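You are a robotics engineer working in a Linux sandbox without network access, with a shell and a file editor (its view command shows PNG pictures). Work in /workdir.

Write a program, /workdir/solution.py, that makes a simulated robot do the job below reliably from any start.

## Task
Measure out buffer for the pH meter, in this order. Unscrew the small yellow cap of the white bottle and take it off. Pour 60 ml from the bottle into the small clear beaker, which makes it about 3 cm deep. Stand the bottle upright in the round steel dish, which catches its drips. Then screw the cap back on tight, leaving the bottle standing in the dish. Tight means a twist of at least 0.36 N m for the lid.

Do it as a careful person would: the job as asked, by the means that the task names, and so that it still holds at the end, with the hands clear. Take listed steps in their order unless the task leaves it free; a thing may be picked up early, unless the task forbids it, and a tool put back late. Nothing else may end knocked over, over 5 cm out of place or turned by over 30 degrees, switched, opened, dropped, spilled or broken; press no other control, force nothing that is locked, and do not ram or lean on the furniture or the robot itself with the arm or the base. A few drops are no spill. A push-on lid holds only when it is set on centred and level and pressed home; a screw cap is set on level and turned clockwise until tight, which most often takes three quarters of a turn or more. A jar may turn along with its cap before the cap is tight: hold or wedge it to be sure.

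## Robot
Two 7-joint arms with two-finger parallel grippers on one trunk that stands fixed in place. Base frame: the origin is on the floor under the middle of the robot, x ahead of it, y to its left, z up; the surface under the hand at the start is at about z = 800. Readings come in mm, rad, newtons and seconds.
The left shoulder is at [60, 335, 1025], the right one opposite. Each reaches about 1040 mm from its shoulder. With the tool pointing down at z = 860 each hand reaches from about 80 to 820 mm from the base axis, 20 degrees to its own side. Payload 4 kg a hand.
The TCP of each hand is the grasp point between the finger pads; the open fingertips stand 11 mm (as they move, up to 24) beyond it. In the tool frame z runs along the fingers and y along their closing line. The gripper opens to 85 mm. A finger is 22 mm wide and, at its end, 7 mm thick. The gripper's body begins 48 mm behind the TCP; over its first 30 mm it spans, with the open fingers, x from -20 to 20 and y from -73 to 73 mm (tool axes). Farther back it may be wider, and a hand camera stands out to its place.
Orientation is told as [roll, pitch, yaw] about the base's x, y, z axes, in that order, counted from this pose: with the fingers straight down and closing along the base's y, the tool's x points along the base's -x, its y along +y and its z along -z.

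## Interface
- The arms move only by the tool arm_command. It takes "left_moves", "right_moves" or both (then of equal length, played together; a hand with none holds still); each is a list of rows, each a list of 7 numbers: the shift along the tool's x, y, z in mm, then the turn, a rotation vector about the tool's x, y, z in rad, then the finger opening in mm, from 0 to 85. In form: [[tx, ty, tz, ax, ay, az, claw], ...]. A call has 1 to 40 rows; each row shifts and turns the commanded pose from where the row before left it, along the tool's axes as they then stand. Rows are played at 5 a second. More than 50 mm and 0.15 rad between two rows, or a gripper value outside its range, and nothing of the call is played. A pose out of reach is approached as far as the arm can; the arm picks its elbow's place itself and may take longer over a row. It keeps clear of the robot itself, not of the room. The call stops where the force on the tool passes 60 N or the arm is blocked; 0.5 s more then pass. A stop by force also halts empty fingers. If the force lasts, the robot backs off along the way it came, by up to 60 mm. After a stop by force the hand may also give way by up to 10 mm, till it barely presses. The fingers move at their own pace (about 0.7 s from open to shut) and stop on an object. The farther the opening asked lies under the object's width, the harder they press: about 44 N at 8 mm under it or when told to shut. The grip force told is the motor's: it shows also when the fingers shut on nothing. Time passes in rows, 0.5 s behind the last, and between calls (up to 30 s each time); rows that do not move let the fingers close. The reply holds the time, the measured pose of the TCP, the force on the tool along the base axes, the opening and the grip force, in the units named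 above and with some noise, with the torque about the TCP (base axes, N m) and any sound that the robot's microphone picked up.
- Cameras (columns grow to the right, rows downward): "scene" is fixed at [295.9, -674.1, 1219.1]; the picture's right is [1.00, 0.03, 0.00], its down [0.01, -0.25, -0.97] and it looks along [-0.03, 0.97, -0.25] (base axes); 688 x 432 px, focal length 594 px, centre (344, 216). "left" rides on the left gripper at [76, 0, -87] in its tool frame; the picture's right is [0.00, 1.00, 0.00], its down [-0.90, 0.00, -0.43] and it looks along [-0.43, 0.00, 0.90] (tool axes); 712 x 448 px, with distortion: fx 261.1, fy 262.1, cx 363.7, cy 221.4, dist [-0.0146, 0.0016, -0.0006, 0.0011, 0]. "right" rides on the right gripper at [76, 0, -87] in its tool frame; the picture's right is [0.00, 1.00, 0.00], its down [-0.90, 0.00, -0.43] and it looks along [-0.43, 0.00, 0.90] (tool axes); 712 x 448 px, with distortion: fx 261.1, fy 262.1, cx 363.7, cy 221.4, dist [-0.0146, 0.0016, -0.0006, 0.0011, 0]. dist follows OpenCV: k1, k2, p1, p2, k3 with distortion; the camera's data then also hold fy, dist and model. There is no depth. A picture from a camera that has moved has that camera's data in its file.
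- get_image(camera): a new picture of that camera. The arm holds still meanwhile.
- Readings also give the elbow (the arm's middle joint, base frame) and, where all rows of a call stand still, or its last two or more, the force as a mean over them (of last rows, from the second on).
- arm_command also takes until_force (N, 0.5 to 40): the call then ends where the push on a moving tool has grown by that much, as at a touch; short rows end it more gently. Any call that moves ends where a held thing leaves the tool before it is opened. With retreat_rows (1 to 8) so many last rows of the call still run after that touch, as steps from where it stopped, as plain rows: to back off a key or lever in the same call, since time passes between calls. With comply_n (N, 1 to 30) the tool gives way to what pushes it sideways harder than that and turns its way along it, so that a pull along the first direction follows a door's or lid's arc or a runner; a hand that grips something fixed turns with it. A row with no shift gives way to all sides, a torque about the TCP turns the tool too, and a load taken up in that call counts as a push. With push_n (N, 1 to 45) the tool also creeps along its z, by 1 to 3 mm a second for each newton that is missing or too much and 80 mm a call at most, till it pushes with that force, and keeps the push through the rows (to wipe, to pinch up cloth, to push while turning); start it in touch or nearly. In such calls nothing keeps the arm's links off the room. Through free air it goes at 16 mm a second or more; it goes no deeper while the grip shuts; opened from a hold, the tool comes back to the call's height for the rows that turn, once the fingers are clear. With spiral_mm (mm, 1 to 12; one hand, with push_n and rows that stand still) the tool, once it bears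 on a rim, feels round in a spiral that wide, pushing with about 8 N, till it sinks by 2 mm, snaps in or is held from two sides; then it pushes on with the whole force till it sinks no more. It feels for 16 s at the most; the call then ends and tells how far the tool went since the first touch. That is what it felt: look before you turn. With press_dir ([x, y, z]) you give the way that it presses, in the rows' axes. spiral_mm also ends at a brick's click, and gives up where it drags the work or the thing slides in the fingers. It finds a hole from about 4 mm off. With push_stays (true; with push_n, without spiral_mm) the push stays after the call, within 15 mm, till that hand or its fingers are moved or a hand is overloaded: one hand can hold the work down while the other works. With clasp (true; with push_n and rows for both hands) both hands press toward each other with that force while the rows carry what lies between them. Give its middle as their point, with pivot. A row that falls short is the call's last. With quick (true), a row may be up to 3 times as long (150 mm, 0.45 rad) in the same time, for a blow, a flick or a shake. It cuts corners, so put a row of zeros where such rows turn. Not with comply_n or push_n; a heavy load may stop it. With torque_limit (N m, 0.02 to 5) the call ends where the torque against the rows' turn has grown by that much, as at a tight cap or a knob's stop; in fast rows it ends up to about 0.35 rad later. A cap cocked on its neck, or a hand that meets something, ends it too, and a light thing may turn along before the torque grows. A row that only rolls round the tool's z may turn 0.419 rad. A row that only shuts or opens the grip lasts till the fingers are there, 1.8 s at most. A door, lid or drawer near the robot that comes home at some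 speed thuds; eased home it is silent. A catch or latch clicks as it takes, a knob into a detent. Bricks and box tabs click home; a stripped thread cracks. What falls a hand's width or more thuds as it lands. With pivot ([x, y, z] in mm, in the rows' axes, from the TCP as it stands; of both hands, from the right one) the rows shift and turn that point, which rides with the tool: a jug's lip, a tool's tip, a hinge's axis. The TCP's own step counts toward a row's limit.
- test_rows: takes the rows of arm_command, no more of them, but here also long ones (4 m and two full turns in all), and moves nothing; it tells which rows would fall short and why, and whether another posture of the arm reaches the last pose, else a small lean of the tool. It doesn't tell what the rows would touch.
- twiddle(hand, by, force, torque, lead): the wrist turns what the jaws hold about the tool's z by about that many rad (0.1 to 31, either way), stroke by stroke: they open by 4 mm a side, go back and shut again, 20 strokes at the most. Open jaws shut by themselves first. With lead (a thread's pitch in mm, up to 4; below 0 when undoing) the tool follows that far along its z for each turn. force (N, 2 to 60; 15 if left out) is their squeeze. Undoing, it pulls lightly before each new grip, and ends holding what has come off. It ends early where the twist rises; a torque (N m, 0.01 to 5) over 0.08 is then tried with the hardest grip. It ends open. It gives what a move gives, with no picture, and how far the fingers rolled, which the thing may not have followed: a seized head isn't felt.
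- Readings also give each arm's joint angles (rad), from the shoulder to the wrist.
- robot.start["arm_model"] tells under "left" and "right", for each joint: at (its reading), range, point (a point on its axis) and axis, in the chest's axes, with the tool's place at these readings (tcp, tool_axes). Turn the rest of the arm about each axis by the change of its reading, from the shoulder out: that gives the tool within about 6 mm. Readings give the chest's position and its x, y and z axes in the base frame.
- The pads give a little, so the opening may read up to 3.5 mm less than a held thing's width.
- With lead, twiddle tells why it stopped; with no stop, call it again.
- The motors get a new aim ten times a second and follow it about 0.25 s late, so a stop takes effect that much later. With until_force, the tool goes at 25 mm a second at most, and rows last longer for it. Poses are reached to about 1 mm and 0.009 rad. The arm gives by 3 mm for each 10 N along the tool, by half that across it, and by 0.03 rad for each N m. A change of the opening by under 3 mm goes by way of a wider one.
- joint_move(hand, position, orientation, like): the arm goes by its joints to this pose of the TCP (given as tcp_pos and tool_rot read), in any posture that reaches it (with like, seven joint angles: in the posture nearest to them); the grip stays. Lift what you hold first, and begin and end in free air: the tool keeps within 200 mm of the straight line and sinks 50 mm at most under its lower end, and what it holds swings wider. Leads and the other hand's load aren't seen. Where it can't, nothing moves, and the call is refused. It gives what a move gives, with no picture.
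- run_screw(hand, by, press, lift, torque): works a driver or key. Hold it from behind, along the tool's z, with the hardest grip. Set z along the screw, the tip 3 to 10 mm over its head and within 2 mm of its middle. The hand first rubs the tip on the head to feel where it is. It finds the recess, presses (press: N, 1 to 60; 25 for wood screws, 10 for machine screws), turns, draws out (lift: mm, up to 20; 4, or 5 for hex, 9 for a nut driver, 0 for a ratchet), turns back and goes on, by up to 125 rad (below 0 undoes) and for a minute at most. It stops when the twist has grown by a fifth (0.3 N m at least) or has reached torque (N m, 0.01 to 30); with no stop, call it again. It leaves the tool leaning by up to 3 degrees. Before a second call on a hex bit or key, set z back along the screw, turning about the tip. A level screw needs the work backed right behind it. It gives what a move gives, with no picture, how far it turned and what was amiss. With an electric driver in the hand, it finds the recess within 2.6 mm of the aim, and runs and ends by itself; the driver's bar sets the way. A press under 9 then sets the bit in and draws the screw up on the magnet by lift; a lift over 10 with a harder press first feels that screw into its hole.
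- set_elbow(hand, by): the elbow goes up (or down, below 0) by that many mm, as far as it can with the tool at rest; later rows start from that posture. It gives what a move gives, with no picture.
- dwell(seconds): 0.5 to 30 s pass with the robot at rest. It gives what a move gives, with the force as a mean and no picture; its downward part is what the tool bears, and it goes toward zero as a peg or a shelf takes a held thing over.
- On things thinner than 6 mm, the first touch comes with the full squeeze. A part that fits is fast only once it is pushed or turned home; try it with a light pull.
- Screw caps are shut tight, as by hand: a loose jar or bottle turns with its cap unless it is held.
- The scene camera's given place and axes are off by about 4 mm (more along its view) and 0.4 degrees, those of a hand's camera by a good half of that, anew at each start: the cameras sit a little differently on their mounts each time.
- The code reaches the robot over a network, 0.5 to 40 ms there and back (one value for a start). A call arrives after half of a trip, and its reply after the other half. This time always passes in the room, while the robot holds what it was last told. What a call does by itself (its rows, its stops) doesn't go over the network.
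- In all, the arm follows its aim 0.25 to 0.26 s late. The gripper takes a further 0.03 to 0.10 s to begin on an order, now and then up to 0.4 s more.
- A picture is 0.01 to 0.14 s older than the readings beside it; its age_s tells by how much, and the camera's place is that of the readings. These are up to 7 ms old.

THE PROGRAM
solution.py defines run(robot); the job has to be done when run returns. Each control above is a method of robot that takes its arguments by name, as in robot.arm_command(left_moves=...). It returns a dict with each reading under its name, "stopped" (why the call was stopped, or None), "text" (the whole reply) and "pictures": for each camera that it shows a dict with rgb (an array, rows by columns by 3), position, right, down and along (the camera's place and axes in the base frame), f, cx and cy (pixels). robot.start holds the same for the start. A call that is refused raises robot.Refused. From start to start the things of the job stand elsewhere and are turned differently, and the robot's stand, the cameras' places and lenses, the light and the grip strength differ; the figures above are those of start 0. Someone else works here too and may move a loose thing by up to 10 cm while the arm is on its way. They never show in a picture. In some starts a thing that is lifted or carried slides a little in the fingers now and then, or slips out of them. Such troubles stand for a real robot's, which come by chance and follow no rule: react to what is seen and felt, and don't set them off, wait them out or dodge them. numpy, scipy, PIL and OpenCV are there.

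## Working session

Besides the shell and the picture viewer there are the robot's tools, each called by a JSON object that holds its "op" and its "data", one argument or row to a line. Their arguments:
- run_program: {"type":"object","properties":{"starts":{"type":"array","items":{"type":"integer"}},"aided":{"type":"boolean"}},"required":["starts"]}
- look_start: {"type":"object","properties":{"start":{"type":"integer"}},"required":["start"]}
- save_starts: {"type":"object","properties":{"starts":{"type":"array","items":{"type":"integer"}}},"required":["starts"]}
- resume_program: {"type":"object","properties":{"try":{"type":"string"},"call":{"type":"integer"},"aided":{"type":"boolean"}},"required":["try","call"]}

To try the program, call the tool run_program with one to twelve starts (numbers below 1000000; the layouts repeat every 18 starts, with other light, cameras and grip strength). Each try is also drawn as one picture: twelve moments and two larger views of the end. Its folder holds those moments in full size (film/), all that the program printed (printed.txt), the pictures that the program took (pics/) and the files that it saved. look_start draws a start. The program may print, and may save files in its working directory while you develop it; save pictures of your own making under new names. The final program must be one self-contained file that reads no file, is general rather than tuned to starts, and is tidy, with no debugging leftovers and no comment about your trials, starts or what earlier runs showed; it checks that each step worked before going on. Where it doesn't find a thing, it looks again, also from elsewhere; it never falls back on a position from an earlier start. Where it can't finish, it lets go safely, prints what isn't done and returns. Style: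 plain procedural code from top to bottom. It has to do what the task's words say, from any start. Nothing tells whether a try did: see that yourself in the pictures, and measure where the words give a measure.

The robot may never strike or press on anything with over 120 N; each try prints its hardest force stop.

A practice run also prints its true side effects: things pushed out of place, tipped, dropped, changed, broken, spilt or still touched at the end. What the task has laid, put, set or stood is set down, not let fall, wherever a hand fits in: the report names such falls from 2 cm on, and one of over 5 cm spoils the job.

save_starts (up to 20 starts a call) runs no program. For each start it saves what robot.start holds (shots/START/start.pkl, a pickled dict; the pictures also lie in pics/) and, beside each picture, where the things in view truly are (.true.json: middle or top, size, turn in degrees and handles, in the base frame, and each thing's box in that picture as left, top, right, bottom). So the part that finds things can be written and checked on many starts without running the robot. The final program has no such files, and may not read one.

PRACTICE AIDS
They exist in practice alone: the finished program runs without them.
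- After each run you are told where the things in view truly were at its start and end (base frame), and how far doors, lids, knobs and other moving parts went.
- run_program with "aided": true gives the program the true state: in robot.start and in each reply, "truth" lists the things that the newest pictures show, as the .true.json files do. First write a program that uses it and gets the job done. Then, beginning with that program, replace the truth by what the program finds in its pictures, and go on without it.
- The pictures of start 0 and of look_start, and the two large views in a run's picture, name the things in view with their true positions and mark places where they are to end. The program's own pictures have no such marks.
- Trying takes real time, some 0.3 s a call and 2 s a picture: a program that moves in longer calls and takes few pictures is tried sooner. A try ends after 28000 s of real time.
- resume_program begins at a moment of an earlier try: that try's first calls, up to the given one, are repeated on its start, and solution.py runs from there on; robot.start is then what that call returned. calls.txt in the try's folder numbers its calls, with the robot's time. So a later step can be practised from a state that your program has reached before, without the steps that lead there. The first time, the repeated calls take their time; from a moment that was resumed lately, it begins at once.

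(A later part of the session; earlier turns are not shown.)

```bash
cd /workdir && ls && ls dev runs && wc -l dev/* && cat dev/main.py
```

```text
crop.py
dev
kin.py
mont.py
pics
reach.py
runs
shots
solution.py
start0
summ.py
dev:
build.py
e1.py
e2.py
hooks.py
lib.py
main.py
pour1.txt
t_det.py
t_fing.py
t_geo.py
vis0.py

runs:
002_start5
003_start5
004_start5
005_start5
    6 dev/build.py
   33 dev/e1.py
   36 dev/e2.py
   56 dev/hooks.py
   67 dev/lib.py
  793 dev/main.py
   15 dev/pour1.txt
   30 dev/t_det.py
   19 dev/t_fing.py
   30 dev/t_geo.py
   83 dev/vis0.py
 1168 total
"""Measure 60 ml of buffer into the beaker, stand the bottle in the dish and cap it again.

The right hand holds the bottle from the side. The left hand works the cap from above and, while
the cap lies on the bench, watches the level in the beaker. Units: mm, rad, N, s, ml.
"""
import time

import cv2
import numpy as np
from scipy.ndimage import map_coordinates
from scipy.spatial.transform import Rotation

# The robot.
UP = np.array([0.0, 0.0, 1.0])
TOOL_DOWN = np.diag([-1.0, 1.0, -1.0])
SHOULDER = {"left": np.array([60.0, 335.0, 1025.0]), "right": np.array([60.0, -335.0, 1025.0])}
UPPER_ARM, FOREARM, WRIST_TO_TCP = 421.0, 314.0, 310.0
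CAMERA_ON_TOOL = np.array([76.0, 0.0, -87.0])
COLUMNS = [(np.array([60.0, -330.0]), 50.0), (np.array([40.0, 0.0]), 40.0)]
ELBOW_UP = [0.3, 0.3, 0.0, 1.3, 0.0, 1.5, 2.2]
ELBOW_OUT = [-0.6, 1.3, -1.1, 1.7, -0.2, 0.9, 1.9]
OPEN, SHUT, ROUND_CAP = 85.0, 0.0, 56.0

# The things, as (radius, height above their foot).
BENCH = 800.0
RING = [(19.4, 169.0), (20.5, 170.5), (19.4, 172.0)]
HEAD = RING + [(20.0, 175.0), (20.0, 190.0), (19.0, 191.0)]
CAP = [(20.0, 0.0), (20.0, 15.0), (19.0, 16.0)]
BOTTLE = [(40.0, 0.0), (40.0, 140.0), (18.0, 169.0), (20.5, 170.5), (17.7, 173.0), (17.7, 188.0)]
BEAKER = [(26.0, 0.0), (26.0, 70.0)]
DISH = [(95.0, 46.0)]
BORE, BEAKER_FLOOR = 24.5, 2.5
CAP_SEAT = 175.0

# How they are handled.
GRIP_HEIGHT, GRIP_PITCH = 110.0, np.radians(12)
CAP_GRIP = 23.0
CARRY_FOOT = BENCH + 95
HOVER = BENCH + 270
DOSE = 60.0
TIGHT = 0.36

state = {}


class Trouble(Exception):
    """A step did not work and could not be put right."""


# ---------------------------------------------------------------------------------------- geometry

def toward(angle):
    return np.array([np.cos(angle), np.sin(angle), 0.0])


def bearing(vector):
    return np.arctan2(vector[1], vector[0])


def turn(vector):
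    return Rotation.from_rotvec(vector).as_matrix()


def at_height(point, z):
    return np.array([point[0], point[1], z], float)


def apart(a, b):
    """Level distance between points, or between each of many points and one."""
    return np.linalg.norm(np.asarray(a)[..., :2] - np.asarray(b)[..., :2], axis=-1)


def tool_axes(x, z):
    return np.column_stack([x, np.cross(z, x), z])


def from_side(heading):
    """Fingers closing level, camera on top, dipped a little so that the wrist rides high."""
    c, s = np.cos(GRIP_PITCH), np.sin(GRIP_PITCH)
    return tool_axes(s * toward(heading) + c * UP, c * toward(heading) - s * UP)


def from_above(point):
    """Left hand straight down over a point, turned so that its wrist has room either way."""
    return turn(UP * (bearing(at_height(point, 0) - SHOULDER["left"]) + 1.3)) @ TOOL_DOWN


def rings(profile):
    """Points on a round upright thing whose foot is at the origin."""
    a = np.linspace(0, 2 * np.pi, 48, endpoint=False)
    return np.vstack([np.column_stack([r * np.cos(a), r * np.sin(a), np.full_like(a, z)]) for r, z in profile])


# ------------------------------------------------------------------------------------------ motion

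def call(control, **arguments):
    reply = getattr(state["robot"], control)(**arguments)
    state["now"].update(reply)
    return reply


def pose(hand):
    now = state["now"]
    axes = Rotation.from_euler("xyz", now[hand + "_tool_rot"]).as_matrix() @ TOOL_DOWN
    return np.array(now[hand + "_tcp_pos"], float), axes


def opening(hand):
    return state["now"][hand + "_opening"]


def rows_through(hand, poses, step, twist):
    place, axes = pose(hand)
    rows = []
    for goal, goal_axes in poses:
        shift, spin = goal - place, Rotation.from_matrix(axes.T @ goal_axes).as_rotvec()
        count = int(max(np.linalg.norm(shift) / step, np.linalg.norm(spin) / twist)) + 1
        for _ in range(count):
            rows.append([*(axes.T @ shift / count).tolist(), *(spin / count).tolist(), state["claw"][hand]])
            axes = axes @ turn(spin / count)
        place = goal
    return rows


def play(hand, rows, **options):
    """Play rows; returns why they were stopped, or None."""
    for first in range(0, len(rows), 40):
        stopped = call("arm_command", **{hand + "_moves": rows[first:first + 40]}, **options)["stopped"]
        if stopped:
            return stopped
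    return None


def miss(hand, goal, goal_axes):
    """How far the hand is from a pose, with a turn counted at 100 mm from the TCP."""
    place, axes = pose(hand)
    return max(np.linalg.norm(goal - place), 100 * Rotation.from_matrix(axes.T @ goal_axes).magnitude())


def follow(hand, poses, step=40.0, twist=0.12, within=4.0):
    """Go through poses and make sure of the last one."""
    stopped = play(hand, rows_through(hand, poses, step, twist))
    for _ in range(3):
        if stopped or miss(hand, *poses[-1]) < within:
            break
        stopped = play(hand, rows_through(hand, poses[-1:], step, twist))
    if stopped or miss(hand, *poses[-1]) > within + 3:
        raise Trouble(f"the {hand} hand did not get to {poses[-1][0].round()}: {stopped or 'it fell short'}")


def move(hand, goal, axes=None, **pace):
    follow(hand, [(goal, pose(hand)[1] if axes is None else axes)], **pace)


def rise(hand, z, **pace):
    place = pose(hand)[0]
    if place[2] < z - 3:
        move(hand, at_height(place, z), **pace)


def feel(hand, shift, force, step=1.5):
    """Move slowly until something is touched; tells whether it was."""
    place, axes = pose(hand)
    return bool(play(hand, rows_through(hand, [(place + shift, axes)], step, 0.1), until_force=force))


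def swing(hand, goal, axes, posture):
    """Go by the joints, in free air, into a given posture."""
    angles = Rotation.from_matrix(axes @ TOOL_DOWN.T).as_euler("xyz")
    call("joint_move", hand=hand, position=goal.tolist(), orientation=angles.tolist(), like=posture)
    if miss(hand, goal, axes) > 8:
        raise Trouble(f"the {hand} arm did not swing to {goal.round()}")


def grip(hand, width):
    state["claw"][hand] = width
    play(hand, [[0.0] * 6 + [width]] * 2)
    return opening(hand)


def load(hand, seconds):
    """The mean downward pull on the hand."""
    return -call("dwell", seconds=seconds)[hand + "_mean force"][2]


# ------------------------------------------------------------------------------------------ vision

def camera_axes(picture):
    return np.array([picture["right"], picture["down"], picture["along"]])


def remounted(picture, error):
    """The picture with its camera shifted along its own axes (mm) and rolled about its view (mrad)."""
    axes = camera_axes(picture)
    right, down, along = turn([0, 0, error[3] / 1000]).T @ axes
    return dict(picture, position=picture["position"] + error[:3] @ axes, right=right, down=down, along=along)


def look(hand):
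    return remounted(call("get_image", camera=hand)["pictures"][hand], state["mount"][hand])


def project(picture, points):
    x, y, z = np.moveaxis((points - picture["position"]) @ camera_axes(picture).T, -1, 0)
    x, y = (np.clip(c / np.maximum(z, 1e-3), -2, 2) for c in (x, y))
    k1, k2, p1, p2, k3 = picture["dist"]
    r2 = x * x + y * y
    bulge = 1 + r2 * (k1 + r2 * (k2 + r2 * k3))
    u = x * bulge + 2 * p1 * x * y + p2 * (r2 + 2 * x * x)
    v = y * bulge + 2 * p2 * x * y + p1 * (r2 + 2 * y * y)
    return np.stack([picture["f"] * u + picture["cx"] - 0.5, picture["fy"] * v + picture["cy"] - 0.5], -1)


def back_project(picture, pixel, z):
    lens = np.array([[picture["f"], 0, picture["cx"] - 0.5], [0, picture["fy"], picture["cy"] - 0.5], [0, 0, 1]])
    x, y = cv2.undistortPoints(np.array([[pixel]], float), lens, np.array(picture["dist"], float))[0, 0]
    ray = np.array([x, y, 1.0]) @ camera_axes(picture)
    return picture["position"] + ray * (z - picture["position"][2]) / min(ray[2], -1e-6)


def sample(field, pixels):
    return map_coordinates(field, [pixels[..., 1], pixels[..., 0]], order=1, cval=np.nan)


def channels(picture):
    return cv2.split(cv2.GaussianBlur(picture["rgb"].astype(np.float32), (0, 0), 0.7))


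def bench_blue(picture):
    r, _, b = channels(picture)
    return (b > 1.15 * r + 8) & (b > 70)


# Each field is higher on its thing than around it, and a step of 1 makes a clear edge.

def yellow_field(picture):
    r, g, b = channels(picture)
    return (np.minimum(r, g) - b) / 60


def steel_field(picture):
    r, _, b = channels(picture)
    return np.minimum(r - b, 0) / 60


def glass_field(picture):
    _, g, b = channels(picture)
    return np.where(bench_blue(picture), -np.log(g + b + 1) / 0.12, np.nan)


def outline(picture, points, count=96):
    """Even samples of a convex body's outline: as mixes of its points, and their outward normals."""
    pixels = project(picture, points)
    a = cv2.convexHull(pixels.astype(np.float32), returnPoints=False)[:, 0]
    b = np.roll(a, -1)
    length = np.linalg.norm(pixels[b] - pixels[a], axis=1) + 1e-9
    ends = np.cumsum(length)
    at = (np.arange(count) + 0.5) * ends[-1] / count
    side = np.searchsorted(ends, at)
    share = (ends[side] - at) / length[side]
    mix = np.zeros((count, len(points)))
    mix[np.arange(count), a[side]] += share
    mix[np.arange(count), b[side]] += 1 - share
    along = (pixels[b[side]] - pixels[a[side]]) / length[side, None]
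    return mix, np.column_stack([along[:, 1], -along[:, 0]])


def nearest_edges(field, pixels, normals, reach):
    """Along each normal: the offset of the field's steepest drop, whether it is an edge, whether it is seen."""
    offsets = np.arange(-reach - 2, reach + 2.25, 0.5)
    line = sample(field, pixels[:, None] + offsets[:, None] * normals[:, None])
    drop = np.nan_to_num(line[:, :-6] - line[:, 6:])
    k = drop[:, 1:-1].argmax(1) + 1
    before, peak, after = (drop[np.arange(len(k)), k + i] for i in (-1, 0, 1))
    gap = offsets[k + 3] + 0.25 * (before - after) / np.minimum(before - 2 * peak + after, -1e-6)
    return gap, (peak > 0.4) & (peak >= np.maximum(before, after)), np.isfinite(line).all(1)


def fit_outline(views, bodies, guess, spread, reaches=(8, 4, 2, 2)):
    """Fit convex bodies, a function of some parameters, to the edges in (picture, field) views.

    Returns the parameters and the share of the outline in view that lies on an edge.
    """
    guess, pull = np.array(guess, float), np.diag(1 / np.array(spread, float))
    fit = guess.copy()
    for reach in reaches:
        slopes, gaps, in_view = [], [], 0
        nudged = [bodies(fit + 0.01 * e) for e in np.eye(len(fit))]
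        for picture, field in views:
            for part, points in enumerate(bodies(fit)):
                mix, normals = outline(picture, points)
                pixels = project(picture, mix @ points)
                gap, edge, seen = nearest_edges(field, pixels, normals, reach)
                slope = [((project(picture, mix @ n[part]) - pixels) * normals).sum(1) / 0.01 for n in nudged]
                slopes.append(np.transpose(slope)[edge & seen])
                gaps.append(gap[edge & seen])
                in_view += seen.sum()
        slope, gap, step = np.vstack(slopes), np.concatenate(gaps), np.zeros(len(fit))
        for scale in np.geomspace(reach, 0.7, 8):
            weight = 1 / (1 + ((gap - slope @ step) / scale) ** 2)
            step = np.linalg.lstsq(np.vstack([slope * weight[:, None], pull]),
                                   np.r_[gap * weight, pull @ (guess - fit)], rcond=None)[0]
        fit += step
    return fit, (np.abs(gap - slope @ step) < 1.2).sum() / max(in_view, 64)


def calibrate(hand, pictures):
    """Find how the camera sits on its mount from where it sees the open fingertips.

    The last picture is of the present pose. The fingers are dark and stay put in all of the
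    pictures, so the brightest of each pixel gives them a clean background.
    """
    picture = pictures[-1]
    place, axes = pose(hand)
    field = -np.max([channels(p)[2] for p in pictures], axis=0) / 100
    tips = [place + np.array([[x, side * y, z] for x in (-9.8, 9.8) for y in (42.6, 50.6) for z in (-1.7, 8.3)]) @ axes.T
            for side in (-1, 1)]

    def as_seen(error):
        true = remounted(picture, error)
        return [picture["position"] + (tip - true["position"]) @ camera_axes(true).T @ camera_axes(picture) for tip in tips]

    error, support = fit_outline([(picture, field)], as_seen, np.zeros(4), [1, 1, 2, 2], (12, 6, 3, 2, 2))
    if support > 0.4:
        state["mount"][hand] = error
    return support > 0.4


def bench_grid(step, near=None, within=None):
    x, y = np.meshgrid(np.arange(250.0, 690.0, step), np.arange(-650.0, 650.0, step))
    grid = np.column_stack([x.ravel(), y.ravel(), np.full(x.size, BENCH)])
    return grid if near is None else grid[apart(grid, near) < within]


def find_vessel(pictures, profile, field_of, near=None):
    """Try the outline of the beaker or the dish all over the bench, or near a place; returns its foot or None."""
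    radius, foot, top = profile[0][0], profile[0][1], profile[-1][1]
    margin = 3 + radius / 15
    angles = np.radians(np.r_[np.linspace(90, 270, 11), np.linspace(-70, 70, 8), [90] * 3, [-90] * 3])
    heights = BENCH + np.r_[[top] * 11, [foot] * 8, np.tile(np.linspace(foot, top, 5)[1:4], 2)]
    views = [(p, field_of(p)) for p in pictures]
    grid = bench_grid(margin, near, 140)
    score = np.zeros(len(grid))
    for picture, field in views:
        a = bearing((picture["position"] - grid).T)[:, None] + angles
        inner, outer = (sample(field, project(picture, np.stack(
            [grid[:, :1] + r * np.cos(a), grid[:, 1:2] + r * np.sin(a), heights + 0 * a], -1)))
            for r in (radius - margin, radius + margin))
        score += np.nan_to_num(np.clip(inner - outer, -1, 1)).mean(1)
    best, best_merit, body = None, 0.0, rings(profile)
    for _ in range(4):
        peak = score.argmax()
        fit, support = fit_outline(views, lambda p: [body + at_height(p, BENCH)], grid[peak, :2], [10, 10], (5, 3, 2))
        if support > 0.45 and score[peak] > 0.45 and support * score[peak] > best_merit:
            best, best_merit = at_height(fit, BENCH), support * score[peak]
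        score[apart(grid, grid[peak]) < radius] = 0
    return best


def yellow_blobs(picture):
    """Middle and greatest width, in pixels, of each strongly yellow patch."""
    r, g, b = channels(picture)
    mask = (np.minimum(r, g) - b > 30) & (b < 0.6 * r) & (g > 0.65 * r) & (g < 1.15 * r)
    for contour in cv2.findContours(mask.astype(np.uint8), cv2.RETR_EXTERNAL, cv2.CHAIN_APPROX_NONE)[0]:
        middle, radius = cv2.minEnclosingCircle(contour)
< truncated lines 408-472 >

def holding_heading(foot):
    grip_point = at_height(foot, BENCH + GRIP_HEIGHT)
    return easiest_heading(lambda h: max(strain(grip_point - back * toward(h), from_side(h)) for back in (0, 100)))


def pouring_pose(beaker, heading, tilt, extra=0.0):
    """The right hand's pose with the bottle tilted and its lip as low over the beaker as is safe."""
    ahead = toward(heading - np.pi / 2)
    radius, height = np.transpose(BOTTLE)
    along = np.arange(0.0, height[-1] + 1)
    side = np.interp(along, height, radius)
    side[np.abs(along - state["held_at"][2]) < 14] = 58.0
    side, along = np.r_[side, 73.0] - radius[-1], np.r_[along, state["held_at"][2] - 10] - height[-1]
    out = side * np.cos(tilt) + along * np.sin(tilt) + 4.0
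    drop = side * np.sin(tilt) - along * np.cos(tilt)
    floor = np.where(out > -BEAKER[-1][0] - 4, BEAKER[-1][1] + 5, 14.0)
    floor[-1] = 14.0
    lip = at_height(beaker + 4.0 * ahead, BENCH + (floor + drop).max() + extra)
    lean = turn(toward(heading) * tilt)
    tcp_from_lip = turn(UP * heading) @ state["held_at"] - radius[-1] * ahead - height[-1] * UP
    return lip + lean @ tcp_from_lip, lean @ from_side(heading)


def pouring_heading(beaker):
    def cost(heading):
        body = beaker + np.arange(40, 190, 20)[:, None] * toward(heading + np.pi / 2)
        room = min(apart(body, middle).min() - radius for middle, radius in COLUMNS + [(state["dish"], DISH[0][0])])
        poses = [pouring_pose(beaker, heading, tilt) for tilt in (0.0, 1.5)]
        return max(1 + (65 - room) / 40, *(strain(*p) for p in poses))
    return easiest_heading(cost)


def vantage(point, direction, back, z, aside=0.0):
    """A pose of the left hand with its camera that far from a point, leaning out as far as reach needs."""
    across = toward(direction + np.pi / 2)
    eye = at_height(point + back * toward(direction) + aside * across, z)
    for lean in np.radians(np.arange(15, 60, 5)):
        axes = tool_axes(across, -np.sin(lean) * toward(direction) - np.cos(lean) * UP)
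        place = eye - axes @ CAMERA_ON_TOOL
        if np.linalg.norm(place - WRIST_TO_TCP * axes[:, 2] - SHOULDER["left"]) < 660:
            break
    return place, axes


def free_spots(pictures, radius, others):
    """Places within the left hand's reach where the bench shows bare and the given (place, room) pairs allow."""
    grid = bench_grid(10.0)
    reach = apart(grid, SHOULDER["left"])
    grid = grid[(reach > 260) & (reach < 590) & (grid[:, 0] > 310) & (grid[:, 0] < 520)]
    for place, room in others:
        grid = grid[apart(grid, place) > room]
    disc = rings([(radius, 0), (radius / 2, 0)])[::2]
    bare = [np.nan_to_num(sample(bench_blue(p).astype(np.float32), project(p, grid[:, None] + disc))).mean(1) > 0.95
            for p in pictures]
    return grid[np.any(bare, axis=0)]


def under_right_arm(points, foot):
    """Which points the left hand can't get down to while the right one holds a bottle standing there."""
    along = toward(holding_heading(foot))
    nearest = foot - np.clip((foot - points) @ along, 0, 600)[..., None] * along
    return apart(points, nearest) < 165


# ------------------------------------------------------------------------------------------- steps

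def survey():
    """Calibrate both hand cameras and find the bottle, the beaker and the dish."""
    raw = {hand: [state["robot"].start["pictures"][hand]] for hand in SHOULDER}
    stations = [(430, 300, 1150, 0.0), (360, 170, 1130, 0.25), (480, 200, 1170, 0.1), (360, 380, 1120, 0.15)]
    pictures, calibrated = [], set()
    for count, (x, y, z, lean) in enumerate(stations):
        for hand, side in (("right", -1), ("left", 1)):
            place, axes = np.array([x, side * y, z], float), turn([0, lean, 0]) @ turn(UP * side * 0.5) @ TOOL_DOWN
            if count == 0:
                swing(hand, place, axes, ELBOW_UP)
            else:
                move(hand, place, axes)
            raw[hand].append(call("get_image", camera=hand)["pictures"][hand])
            if count and calibrate(hand, raw[hand]):
                calibrated.add(hand)
        if len(calibrated) < 2:
            continue
        pictures = [remounted(p, state["mount"][hand]) for hand in raw for p in raw[hand][-2:]]
        heads = [find_yellow(p, HEAD, BENCH) for p in pictures]
        heads = [(apart(foot, p["position"]), foot) for foot, p in zip(heads, pictures) if foot is not None]
        state["bottle"] = min(heads, key=lambda h: h[0])[1] if heads else None
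        state["beaker"] = find_vessel(pictures, BEAKER, glass_field)
        state["dish"] = find_vessel(pictures, DISH, steel_field)
        if all(state[thing] is not None for thing in ("bottle", "beaker", "dish")):
            state["survey"] = pictures
            return
    raise Trouble("the bottle, the beaker and the dish were not all found")


def left_over(point, z=HOVER):
    """Bring the left hand over a point, or as near as it reaches pointing down."""
    away = at_height(point, 0) - at_height(SHOULDER["left"], 0)
    place = at_height(SHOULDER["left"] + away * min(1, 610 / np.linalg.norm(away)), z)
    rise("left", HOVER)
    move("left", place, from_above(place))


def left_aside():
    left_over(np.array([400.0, 480.0]), HOVER + 70)


def note_hold(foot):
    """Keep where the right TCP is on the upright bottle: along its heading, across it, above the foot."""
    place, axes = pose("right")
    state["held_at"] = turn(-UP * bearing(axes[:, 2])) @ (place - foot)


def held_foot():
    place, axes = pose("right")
    return place - turn(UP * bearing(axes[:, 2])) @ state["held_at"]


def grip_bottle(profile):
    """Close in on the standing bottle from the side, looking again at every stage, and grip it."""
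    stages = [(150, 80), (110, 20), (70, 0), (35, 0), (0, 0)]
    for _ in range(5):
        heading = holding_heading(state["bottle"])
        axes = from_side(heading)
        high = at_height(state["bottle"] - 150 * toward(heading), HOVER + 20)
        if pose("right")[1][2, 2] < -0.5:
            swing("right", high, axes, ELBOW_OUT)
        else:
            rise("right", high[2])
            move("right", high, axes)
        for back, above in stages:
            goal = state["bottle"] + (GRIP_HEIGHT + above) * UP - back * axes[:, 2]
            move("right", goal, axes, step=30.0 if back > 50 else 8.0, within=4.0 if back > 70 else 1.0)
            foot = find_yellow(look("right"), profile, state["bottle"][2], state["bottle"])
            if foot is None:
                break
            moved, state["bottle"] = apart(foot, state["bottle"]), at_height(foot, state["bottle"][2])
            if moved > (30 if above else 8 if back > 50 else 3):
                break
        else:
            if 74 < grip("right", SHUT) < 82:
                state["holding"] = True
                note_hold(state["bottle"])
                check_hold(profile)
                state["bottle"] = at_height(held_foot(), state["bottle"][2])
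                return
            grip("right", OPEN)
        if back < 110:
            move("right", pose("right")[0] - (110 - back) * axes[:, 2], step=15.0)
    raise Trouble("the bottle could not be gripped")


def check_hold(profile):
    """See where the upright bottle sits in the fingers now, as it may have slid."""
    foot = refit_yellow(look("right"), profile, held_foot())
    if foot is None or opening("right") < 70:
        raise Trouble("the bottle is not where it should be in the hand")
    note_hold(foot)


def carry_bottle(foot, heading):
    axes = from_side(heading)
    rise("right", CARRY_FOOT + state["held_at"][2], step=15.0)
    move("right", at_height(foot, CARRY_FOOT) + turn(UP * heading) @ state["held_at"], axes, step=25.0, twist=0.08)


def stand_bottle(profile, floor):
    """Lower the carried bottle until what is under it takes its weight, and let it settle upright."""
    check_hold(profile)
    place = pose("right")[0]
    if not feel("right", UP * (floor + 12 - held_foot()[2]), 4.0, step=5.0):
        feel("right", -22 * UP, 3.0, step=1.0)
    foot = held_foot()
    if abs(foot[2] - floor) > 7 or load("right", 1.0) > 3:
        move("right", place, step=15.0)
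        return False
    grip("right", OPEN)
    grip("right", SHUT)
    check_hold(profile)
    state["bottle"] = held_foot()
    return True


def release_bottle():
    grip("right", OPEN)
    state["holding"] = False
    place, axes = pose("right")
    move("right", place - 100 * axes[:, 2], step=12.0)
    rise("right", HOVER)


def locate(thing, profile, field_of):
    """Look afresh at the beaker or the dish from above, from one place after another until it shows."""
    for shift in ([0, 0, 0], [-40, 110, 0], [60, -70, 0]):
        left_over(state[thing] + shift, HOVER + 40)
        foot = find_vessel([look("left")], profile, field_of, state[thing])
        if foot is not None:
            state[thing] = foot
            return
    raise Trouble(f"the {thing} was not found again")


def bring_within_reach():
    """Stand the bottle on a bare spot that the left hand reaches, unless it is on one."""
    if apart(state["bottle"], SHOULDER["left"]) < 605:
        return
    for _ in range(3):
        spots = free_spots(state["survey"], 55, [(state["beaker"], 130), (state["dish"], 190)])
        if not len(spots):
            break
        spot = spots[apart(spots, state["bottle"]).argmin()]
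        left_aside()
        carry_bottle(spot, holding_heading(spot))
        if stand_bottle(HEAD, BENCH):
            return
        state["bottle"] = spot
    raise Trouble("there is no free place for the bottle within the left hand's reach")


def holds_cap():
    return state["claw"]["left"] == SHUT and 35 < opening("left") < 42


def unscrew_cap():
    left_over(state["bottle"])
    foot = find_yellow(look("left"), HEAD, state["bottle"][2], state["bottle"], 15)
    if foot is not None:
        state["bottle"] = (state["bottle"] + foot) / 2
    grip("left", ROUND_CAP)
    move("left", state["bottle"] + (CAP_SEAT + CAP_GRIP) * UP, step=15.0, within=1.0)
    for _ in range(3):
        reply = call("twiddle", hand="left", by=-12, force=40, lead=-3)
        print(reply["text"].splitlines()[-3:])
        if "come off" in reply["text"]:
            break
    else:
        raise Trouble("the cap does not come off")
    state["claw"]["left"] = SHUT
    rise("left", pose("left")[0][2] + 20, step=5.0)
    rise("left", HOVER)
    unwind = 1.8 - state["now"]["left_joint angles"][6]
    count = int(abs(unwind) / 0.3) + 1
    play("left", [[0.0] * 5 + [unwind / count, SHUT]] * count)
    if not holds_cap():
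        raise Trouble("no cap")


def lay_cap_down():
    """Set the cap on a bare spot that the right arm will leave open."""
    spots = free_spots(state["survey"], 40, [(state["beaker"], 260), (state["dish"], 175)])
    hidden = under_right_arm(spots, state["dish"]) | under_right_arm(spots, state["bottle"])
    spot = spots[(apart(spots, state["bottle"]) + 1000 * hidden).argmin()]
    left_over(spot)
    look("left")
    move("left", spot + (CAP_GRIP + 60) * UP)
    if not feel("left", -52 * UP, 3.0, step=5.0):
        feel("left", -14 * UP, 3.0, step=1.0)
    state["cap"] = at_height(pose("left")[0], BENCH)
    grip("left", ROUND_CAP)
    rise("left", HOVER)


def tilt_bottle(heading, tilts, **pace):
    poses = [pouring_pose(state["beaker"], heading, t, 25 * max(0.0, 1 - t / 1.2)) for t in tilts]
    follow("right", poses, **pace)
    state["tilt"] = tilts[-1]


def get_ready_to_pour():
    """Bring the left camera beside the beaker and the bottle's lip over it, just short of pouring."""
    for _ in range(4):
        heading = pouring_heading(state["beaker"])
        left_over(SHOULDER["left"] + [340, 0, 0], HOVER + 70)
        carry_bottle(state["beaker"] + 70 * toward(heading + np.pi / 2), heading)
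        check_hold(RING)
        state["full"] = load("right", 30)
        planned = state["beaker"]
        for back, z, aside in ((230, BENCH + 370, 60), (150, BENCH + 195, 0)):
            move("left", *vantage(state["beaker"], heading + 0.25, back, z, aside))
            foot = find_vessel([look("left"), look("right")], BEAKER, glass_field, state["beaker"])
            if foot is None:
                raise Trouble("the beaker was not found again")
            state["beaker"] = foot
            if apart(foot, planned) > 20:
                break
        else:
            tilt_bottle(heading, np.radians(np.arange(0, 71, 5)), step=20.0, twist=0.06)
            return heading, look("left")
    raise Trouble("the beaker does not stay put")


def pour():
    heading, empty = get_ready_to_pour()
    #POUR
    tilt_bottle(heading, np.radians(np.arange(65, -1, -5)), step=20.0, twist=0.08)
    print("weighed", (state["full"] - load("right", 30)) / 0.00981, "seen", liquid_volume(look("left"), empty, state["beaker"]))


def stand_in_dish():
    for _ in range(3):
        locate("dish", DISH, steel_field)
        left_over(state["dish"] + [0, 220, 0], HOVER + 70)
        carry_bottle(state["dish"], holding_heading(state["dish"]))
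        foot = find_vessel([look("left")], DISH, steel_field, state["dish"])
        if foot is not None and apart(foot, state["dish"]) > 15:
            continue
        if stand_bottle(RING, BENCH + 5):
            return
    raise Trouble("the bottle could not be stood in the dish")


def pick_up_cap():
    left_over(state["cap"])
    grip("left", ROUND_CAP)
    for z in (HOVER, BENCH + 110, BENCH + 50):
        move("left", at_height(state["cap"], z), within=1.5)
        foot = find_yellow(look("left"), CAP, BENCH, state["cap"])
        if foot is None:
            raise Trouble("the cap was not found")
        state["cap"] = foot
    move("left", state["cap"] + 50 * UP, within=1.0)
    move("left", state["cap"] + CAP_GRIP * UP, step=8.0, within=1.0)
    grip("left", SHUT)
    look("left")
    rise("left", HOVER)


def screw_cap_on():
    left_over(state["bottle"])
    look("left")
    seat = state["bottle"] + (CAP_SEAT + CAP_GRIP) * UP
    move("left", seat + 18 * UP, step=15.0, within=0.7)
    look("left"), look("right")
    feel("left", -20 * UP, 4.0, step=0.8)
    print("cap touches at", pose("left")[0] - seat, state["now"]["left_ft_force"])
    look("right")
    for _ in range(3):
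        reply = call("twiddle", hand="left", by=12, force=30, torque=0.55, lead=3)
        print(reply["text"])
        print("cap now at", pose("left")[0] - seat)
        break
    grip("left", ROUND_CAP)
    rise("left", HOVER)
    look("right")


def run(robot):
    state.clear()
    state.update(robot=robot, now=dict(robot.start), claw={"left": OPEN, "right": OPEN}, holding=False,
                 mount={"left": np.zeros(4), "right": np.zeros(4)}, tilt=0.0)
    survey()
    left_aside()
    grip_bottle(HEAD)
    bring_within_reach()
    unscrew_cap()
    lay_cap_down()
    pour()
    stand_in_dish()
    pick_up_cap()
    screw_cap_on()
    release_bottle()
```

```bash
cd /workdir && cat dev/hooks.py dev/pour1.txt dev/build.py; ls runs/005_start5; cat runs/005_start5/printed.txt
```

```text
# ---- practice-only logging
import pickle, traceback
np.set_printoptions(precision=2, suppress=True, linewidth=200)
_run, _call = run, call
TRUE = {}
_n = [0]
def call(control, **arguments):
    keep = {k: v for k, v in state.items() if k not in ("robot", "now", "survey")}
    keep["claw"] = dict(keep["claw"])
    r = _call(control, **arguments)
    _n[0] += 1
    for t in r.get("truth") or []:
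        TRUE[t["name"]] = t
    if control == "get_image":
        c = arguments["camera"]
        pic = dict(r["pictures"][c]); rgb = pic.pop("rgb")
        pic["png"] = cv2.imencode(".png", rgb)[1]
        pickle.dump(dict(pic=pic, cam=c, S={k: v for k, v in state["now"].items() if k not in ("pictures", "arm_model")}, true=dict(TRUE), state=keep, where=[f.name for f in traceback.extract_stack()[-6:-1]]), open(f"s{_n[0]:03d}_{c}.pkl", "wb"))
    if r.get("stopped") or "heard" in r.get("text", ""):
        print(f"   [{_n[0]}] t={r['t']} {control} stopped={r.get('stopped')}", [l for l in r["text"].splitlines() if "heard" in l])
    return r
def _true(name):
    t = TRUE.get(name)
    return None if t is None else np.array([*t["centre"][:2], t["foot_top_z"][0]])
def _wrap(name, what=None):
    f = globals()[name]
    def g(*a, **k):
        n0 = _n[0]
        if what is None:
            pickle.dump({k: v for k, v in state.items() if k not in ("robot", "now")}, open(f"state{n0:03d}.pkl", "wb")) if name in SAVE else None
            print(f"[{n0}] t={state['now']['t']} {name}")
        r = f(*a, **k)
        if what is not None:
            print(f"   [{_n[0]}] {name}", what(a, r))
        else:
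            print(f"   qL={state['now']['left_joint angles']} qR={state['now']['right_joint angles']}")
        return r
    globals()[name] = g
def _err(r, name):
    t = _true(name)
    return f"{name} {r} err {None if r is None or t is None else r - t}"
SAVE = ("pour", "pick_up_cap", "lay_cap_down")
for _s in ("survey", "grip_bottle", "bring_within_reach", "unscrew_cap", "lay_cap_down", "pour", "stand_in_dish", "pick_up_cap", "screw_cap_on", "release_bottle"):
    _wrap(_s)
_wrap("find_vessel", lambda a, r: _err(r, "beaker" if a[1] is BEAKER else "catch dish"))
_wrap("find_yellow", lambda a, r: _err(r, "lid" if a[1] is CAP else "buffer bottle"))
_wrap("check_hold", lambda a, r: f"held_at {state['held_at']} open {opening('right')} " + _err(held_foot(), "buffer bottle"))
_wrap("calibrate", lambda a, r: f"{a[0]} {r} {state['mount'][a[0]]}")
_wrap("pouring_heading", lambda a, r: np.degrees(r))
_wrap("load", lambda a, r: r)
def run(robot):
    for t in robot.start.get("truth") or []:
        TRUE[t["name"]] = t
    _run(robot)
    tilt_bottle(heading, np.radians([75]), step=20.0, twist=0.06)
    t0 = state["now"]["t"]
    play("right", rows_through("right", [pouring_pose(state["beaker"], heading, np.radians(83))], 20, 0.15))
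    print("tilt", np.degrees(np.arccos(pose("right")[1][:, 1] @ -UP if 0 else (pose("right")[1] @ from_side(heading).T)[2, 2])))
    for _ in range(40):
        pic = look("left")
        v = liquid_volume(pic, empty, state["beaker"])
        print("level", round(state["now"]["t"] - pic["age_s"] - t0, 2), round(v, 1))
        if v > 56:
            break
        time.sleep(0.4)
    tilt_bottle(heading, np.radians([70]), step=30.0, twist=0.14)
    for _ in range(3):
        print("after", liquid_volume(look("left"), empty, state["beaker"]))
        time.sleep(1)
import sys
m=open('dev/main.py').read()
for a in sys.argv[1:]:
    if a.endswith('.txt'): m=m.replace('    #POUR\n',open(a).read())
m+=''.join(open(a).read() for a in sys.argv[1:] if a.endswith('.py'))
open('solution.py','w').write(m)
calls.txt
film
film.png
pics
printed.txt
s002_right.pkl
s004_left.pkl
s006_right.pkl
s008_left.pkl
s012_right.pkl
s014_right.pkl
s016_right.pkl
s018_right.pkl
s023_right.pkl
s025_right.pkl
s027_right.pkl
s031_right.pkl
s034_right.pkl
s039_right.pkl
s041_right.pkl
s045_right.pkl
s048_right.pkl
s053_right.pkl
s055_right.pkl
s058_right.pkl
s061_right.pkl
s065_right.pkl
s070_right.pkl
s072_right.pkl
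s077_right.pkl
s079_right.pkl
solution.py
[0] t=0.0 survey
   [6] calibrate right True [-4.58  0.6  -0.04  0.46]
   [8] calibrate left True [0.44 1.62 0.42 0.02]
   [8] find_yellow buffer bottle [473.36  25.99 800.01] err [ 0.36 -2.01  0.01]
   [8] find_yellow buffer bottle [474.78  26.8  800.01] err [ 1.78 -1.2   0.01]
   [8] find_yellow buffer bottle None err None
   [8] find_yellow buffer bottle [475.95  32.42 800.01] err [2.95 4.42 0.01]
   [8] find_vessel beaker [ 497.1  -144.32  800.  ] err [0.1  1.68 0.  ]
   [8] find_vessel catch dish [329.69 192.64 800.  ] err [-0.31  0.64  0.  ]
   qL=[0.241, 0.241, -0.213, 1.347, -0.059, 1.78, 2.176] qR=[0.258, 0.234, -0.185, 1.347, -0.068, 1.787, 2.187]
[9] t=14.3 grip_bottle
   [12] find_yellow buffer bottle [472.59  27.88 800.  ] err [-0.41 -0.12 -0.  ]
   [14] find_yellow buffer bottle [471.86  28.99 800.02] err [-1.14  0.99  0.02]
   [16] find_yellow buffer bottle [471.71  29.89 800.09] err [-1.29  1.89  0.09]
   [18] find_yellow buffer bottle None err None
   [23] find_yellow buffer bottle [472.58  27.49 800.  ] err [-0.42 -0.51 -0.  ]
   [25] find_yellow buffer bottle [471.77  29.2  800.03] err [-1.23  1.2   0.03]
   [27] find_yellow buffer bottle [471.4   28.93 800.1 ] err [-1.6   0.93  0.1 ]
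   [31] find_yellow buffer bottle [471.64  28.62 800.11] err [-1.36  0.62  0.11]
   [34] find_yellow buffer bottle None err None
   [39] find_yellow buffer bottle [472.99  27.11 799.99] err [-0.01 -0.89 -0.01]
   [41] find_yellow buffer bottle [471.89  28.84 800.02] err [-1.11  0.84  0.02]
   [45] find_yellow buffer bottle [471.52  29.21 800.1 ] err [-1.48  1.21  0.1 ]
   [48] find_yellow buffer bottle None err None
   [53] find_yellow buffer bottle [472.36  27.87 800.  ] err [-0.64 -0.13  0.  ]
   [55] find_yellow buffer bottle [471.72  29.24 800.04] err [-1.28  1.24  0.04]
   [58] find_yellow buffer bottle [471.77  29.48 800.09] err [-1.23  1.48  0.09]
   [61] find_yellow buffer bottle [471.82  28.41 800.08] err [-1.18  0.41  0.08]
   [65] find_yellow buffer bottle None err None
   [70] find_yellow buffer bottle [472.54  27.71 800.  ] err [-0.46 -0.29  0.  ]
   [72] find_yellow buffer bottle [471.83  28.78 800.04] err [-1.17  0.78  0.04]
   [77] find_yellow buffer bottle [471.71  29.64 800.09] err [-1.29  1.64  0.09]
   [79] find_yellow buffer bottle None err None
Traceback (most recent call last):
  File "solution.py", line 863, in run
    _run(robot)
    ~~~~^^^^^^^
  File "solution.py", line 799, in run
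    grip_bottle(HEAD)
    ~~~~~~~~~~~^^^^^^
  File "solution.py", line 841, in g
    r = f(*a, **k)
  File "solution.py", line 582, in grip_bottle
    raise Trouble("the bottle could not be gripped")
<run_path>.Trouble: the bottle could not be gripped
```

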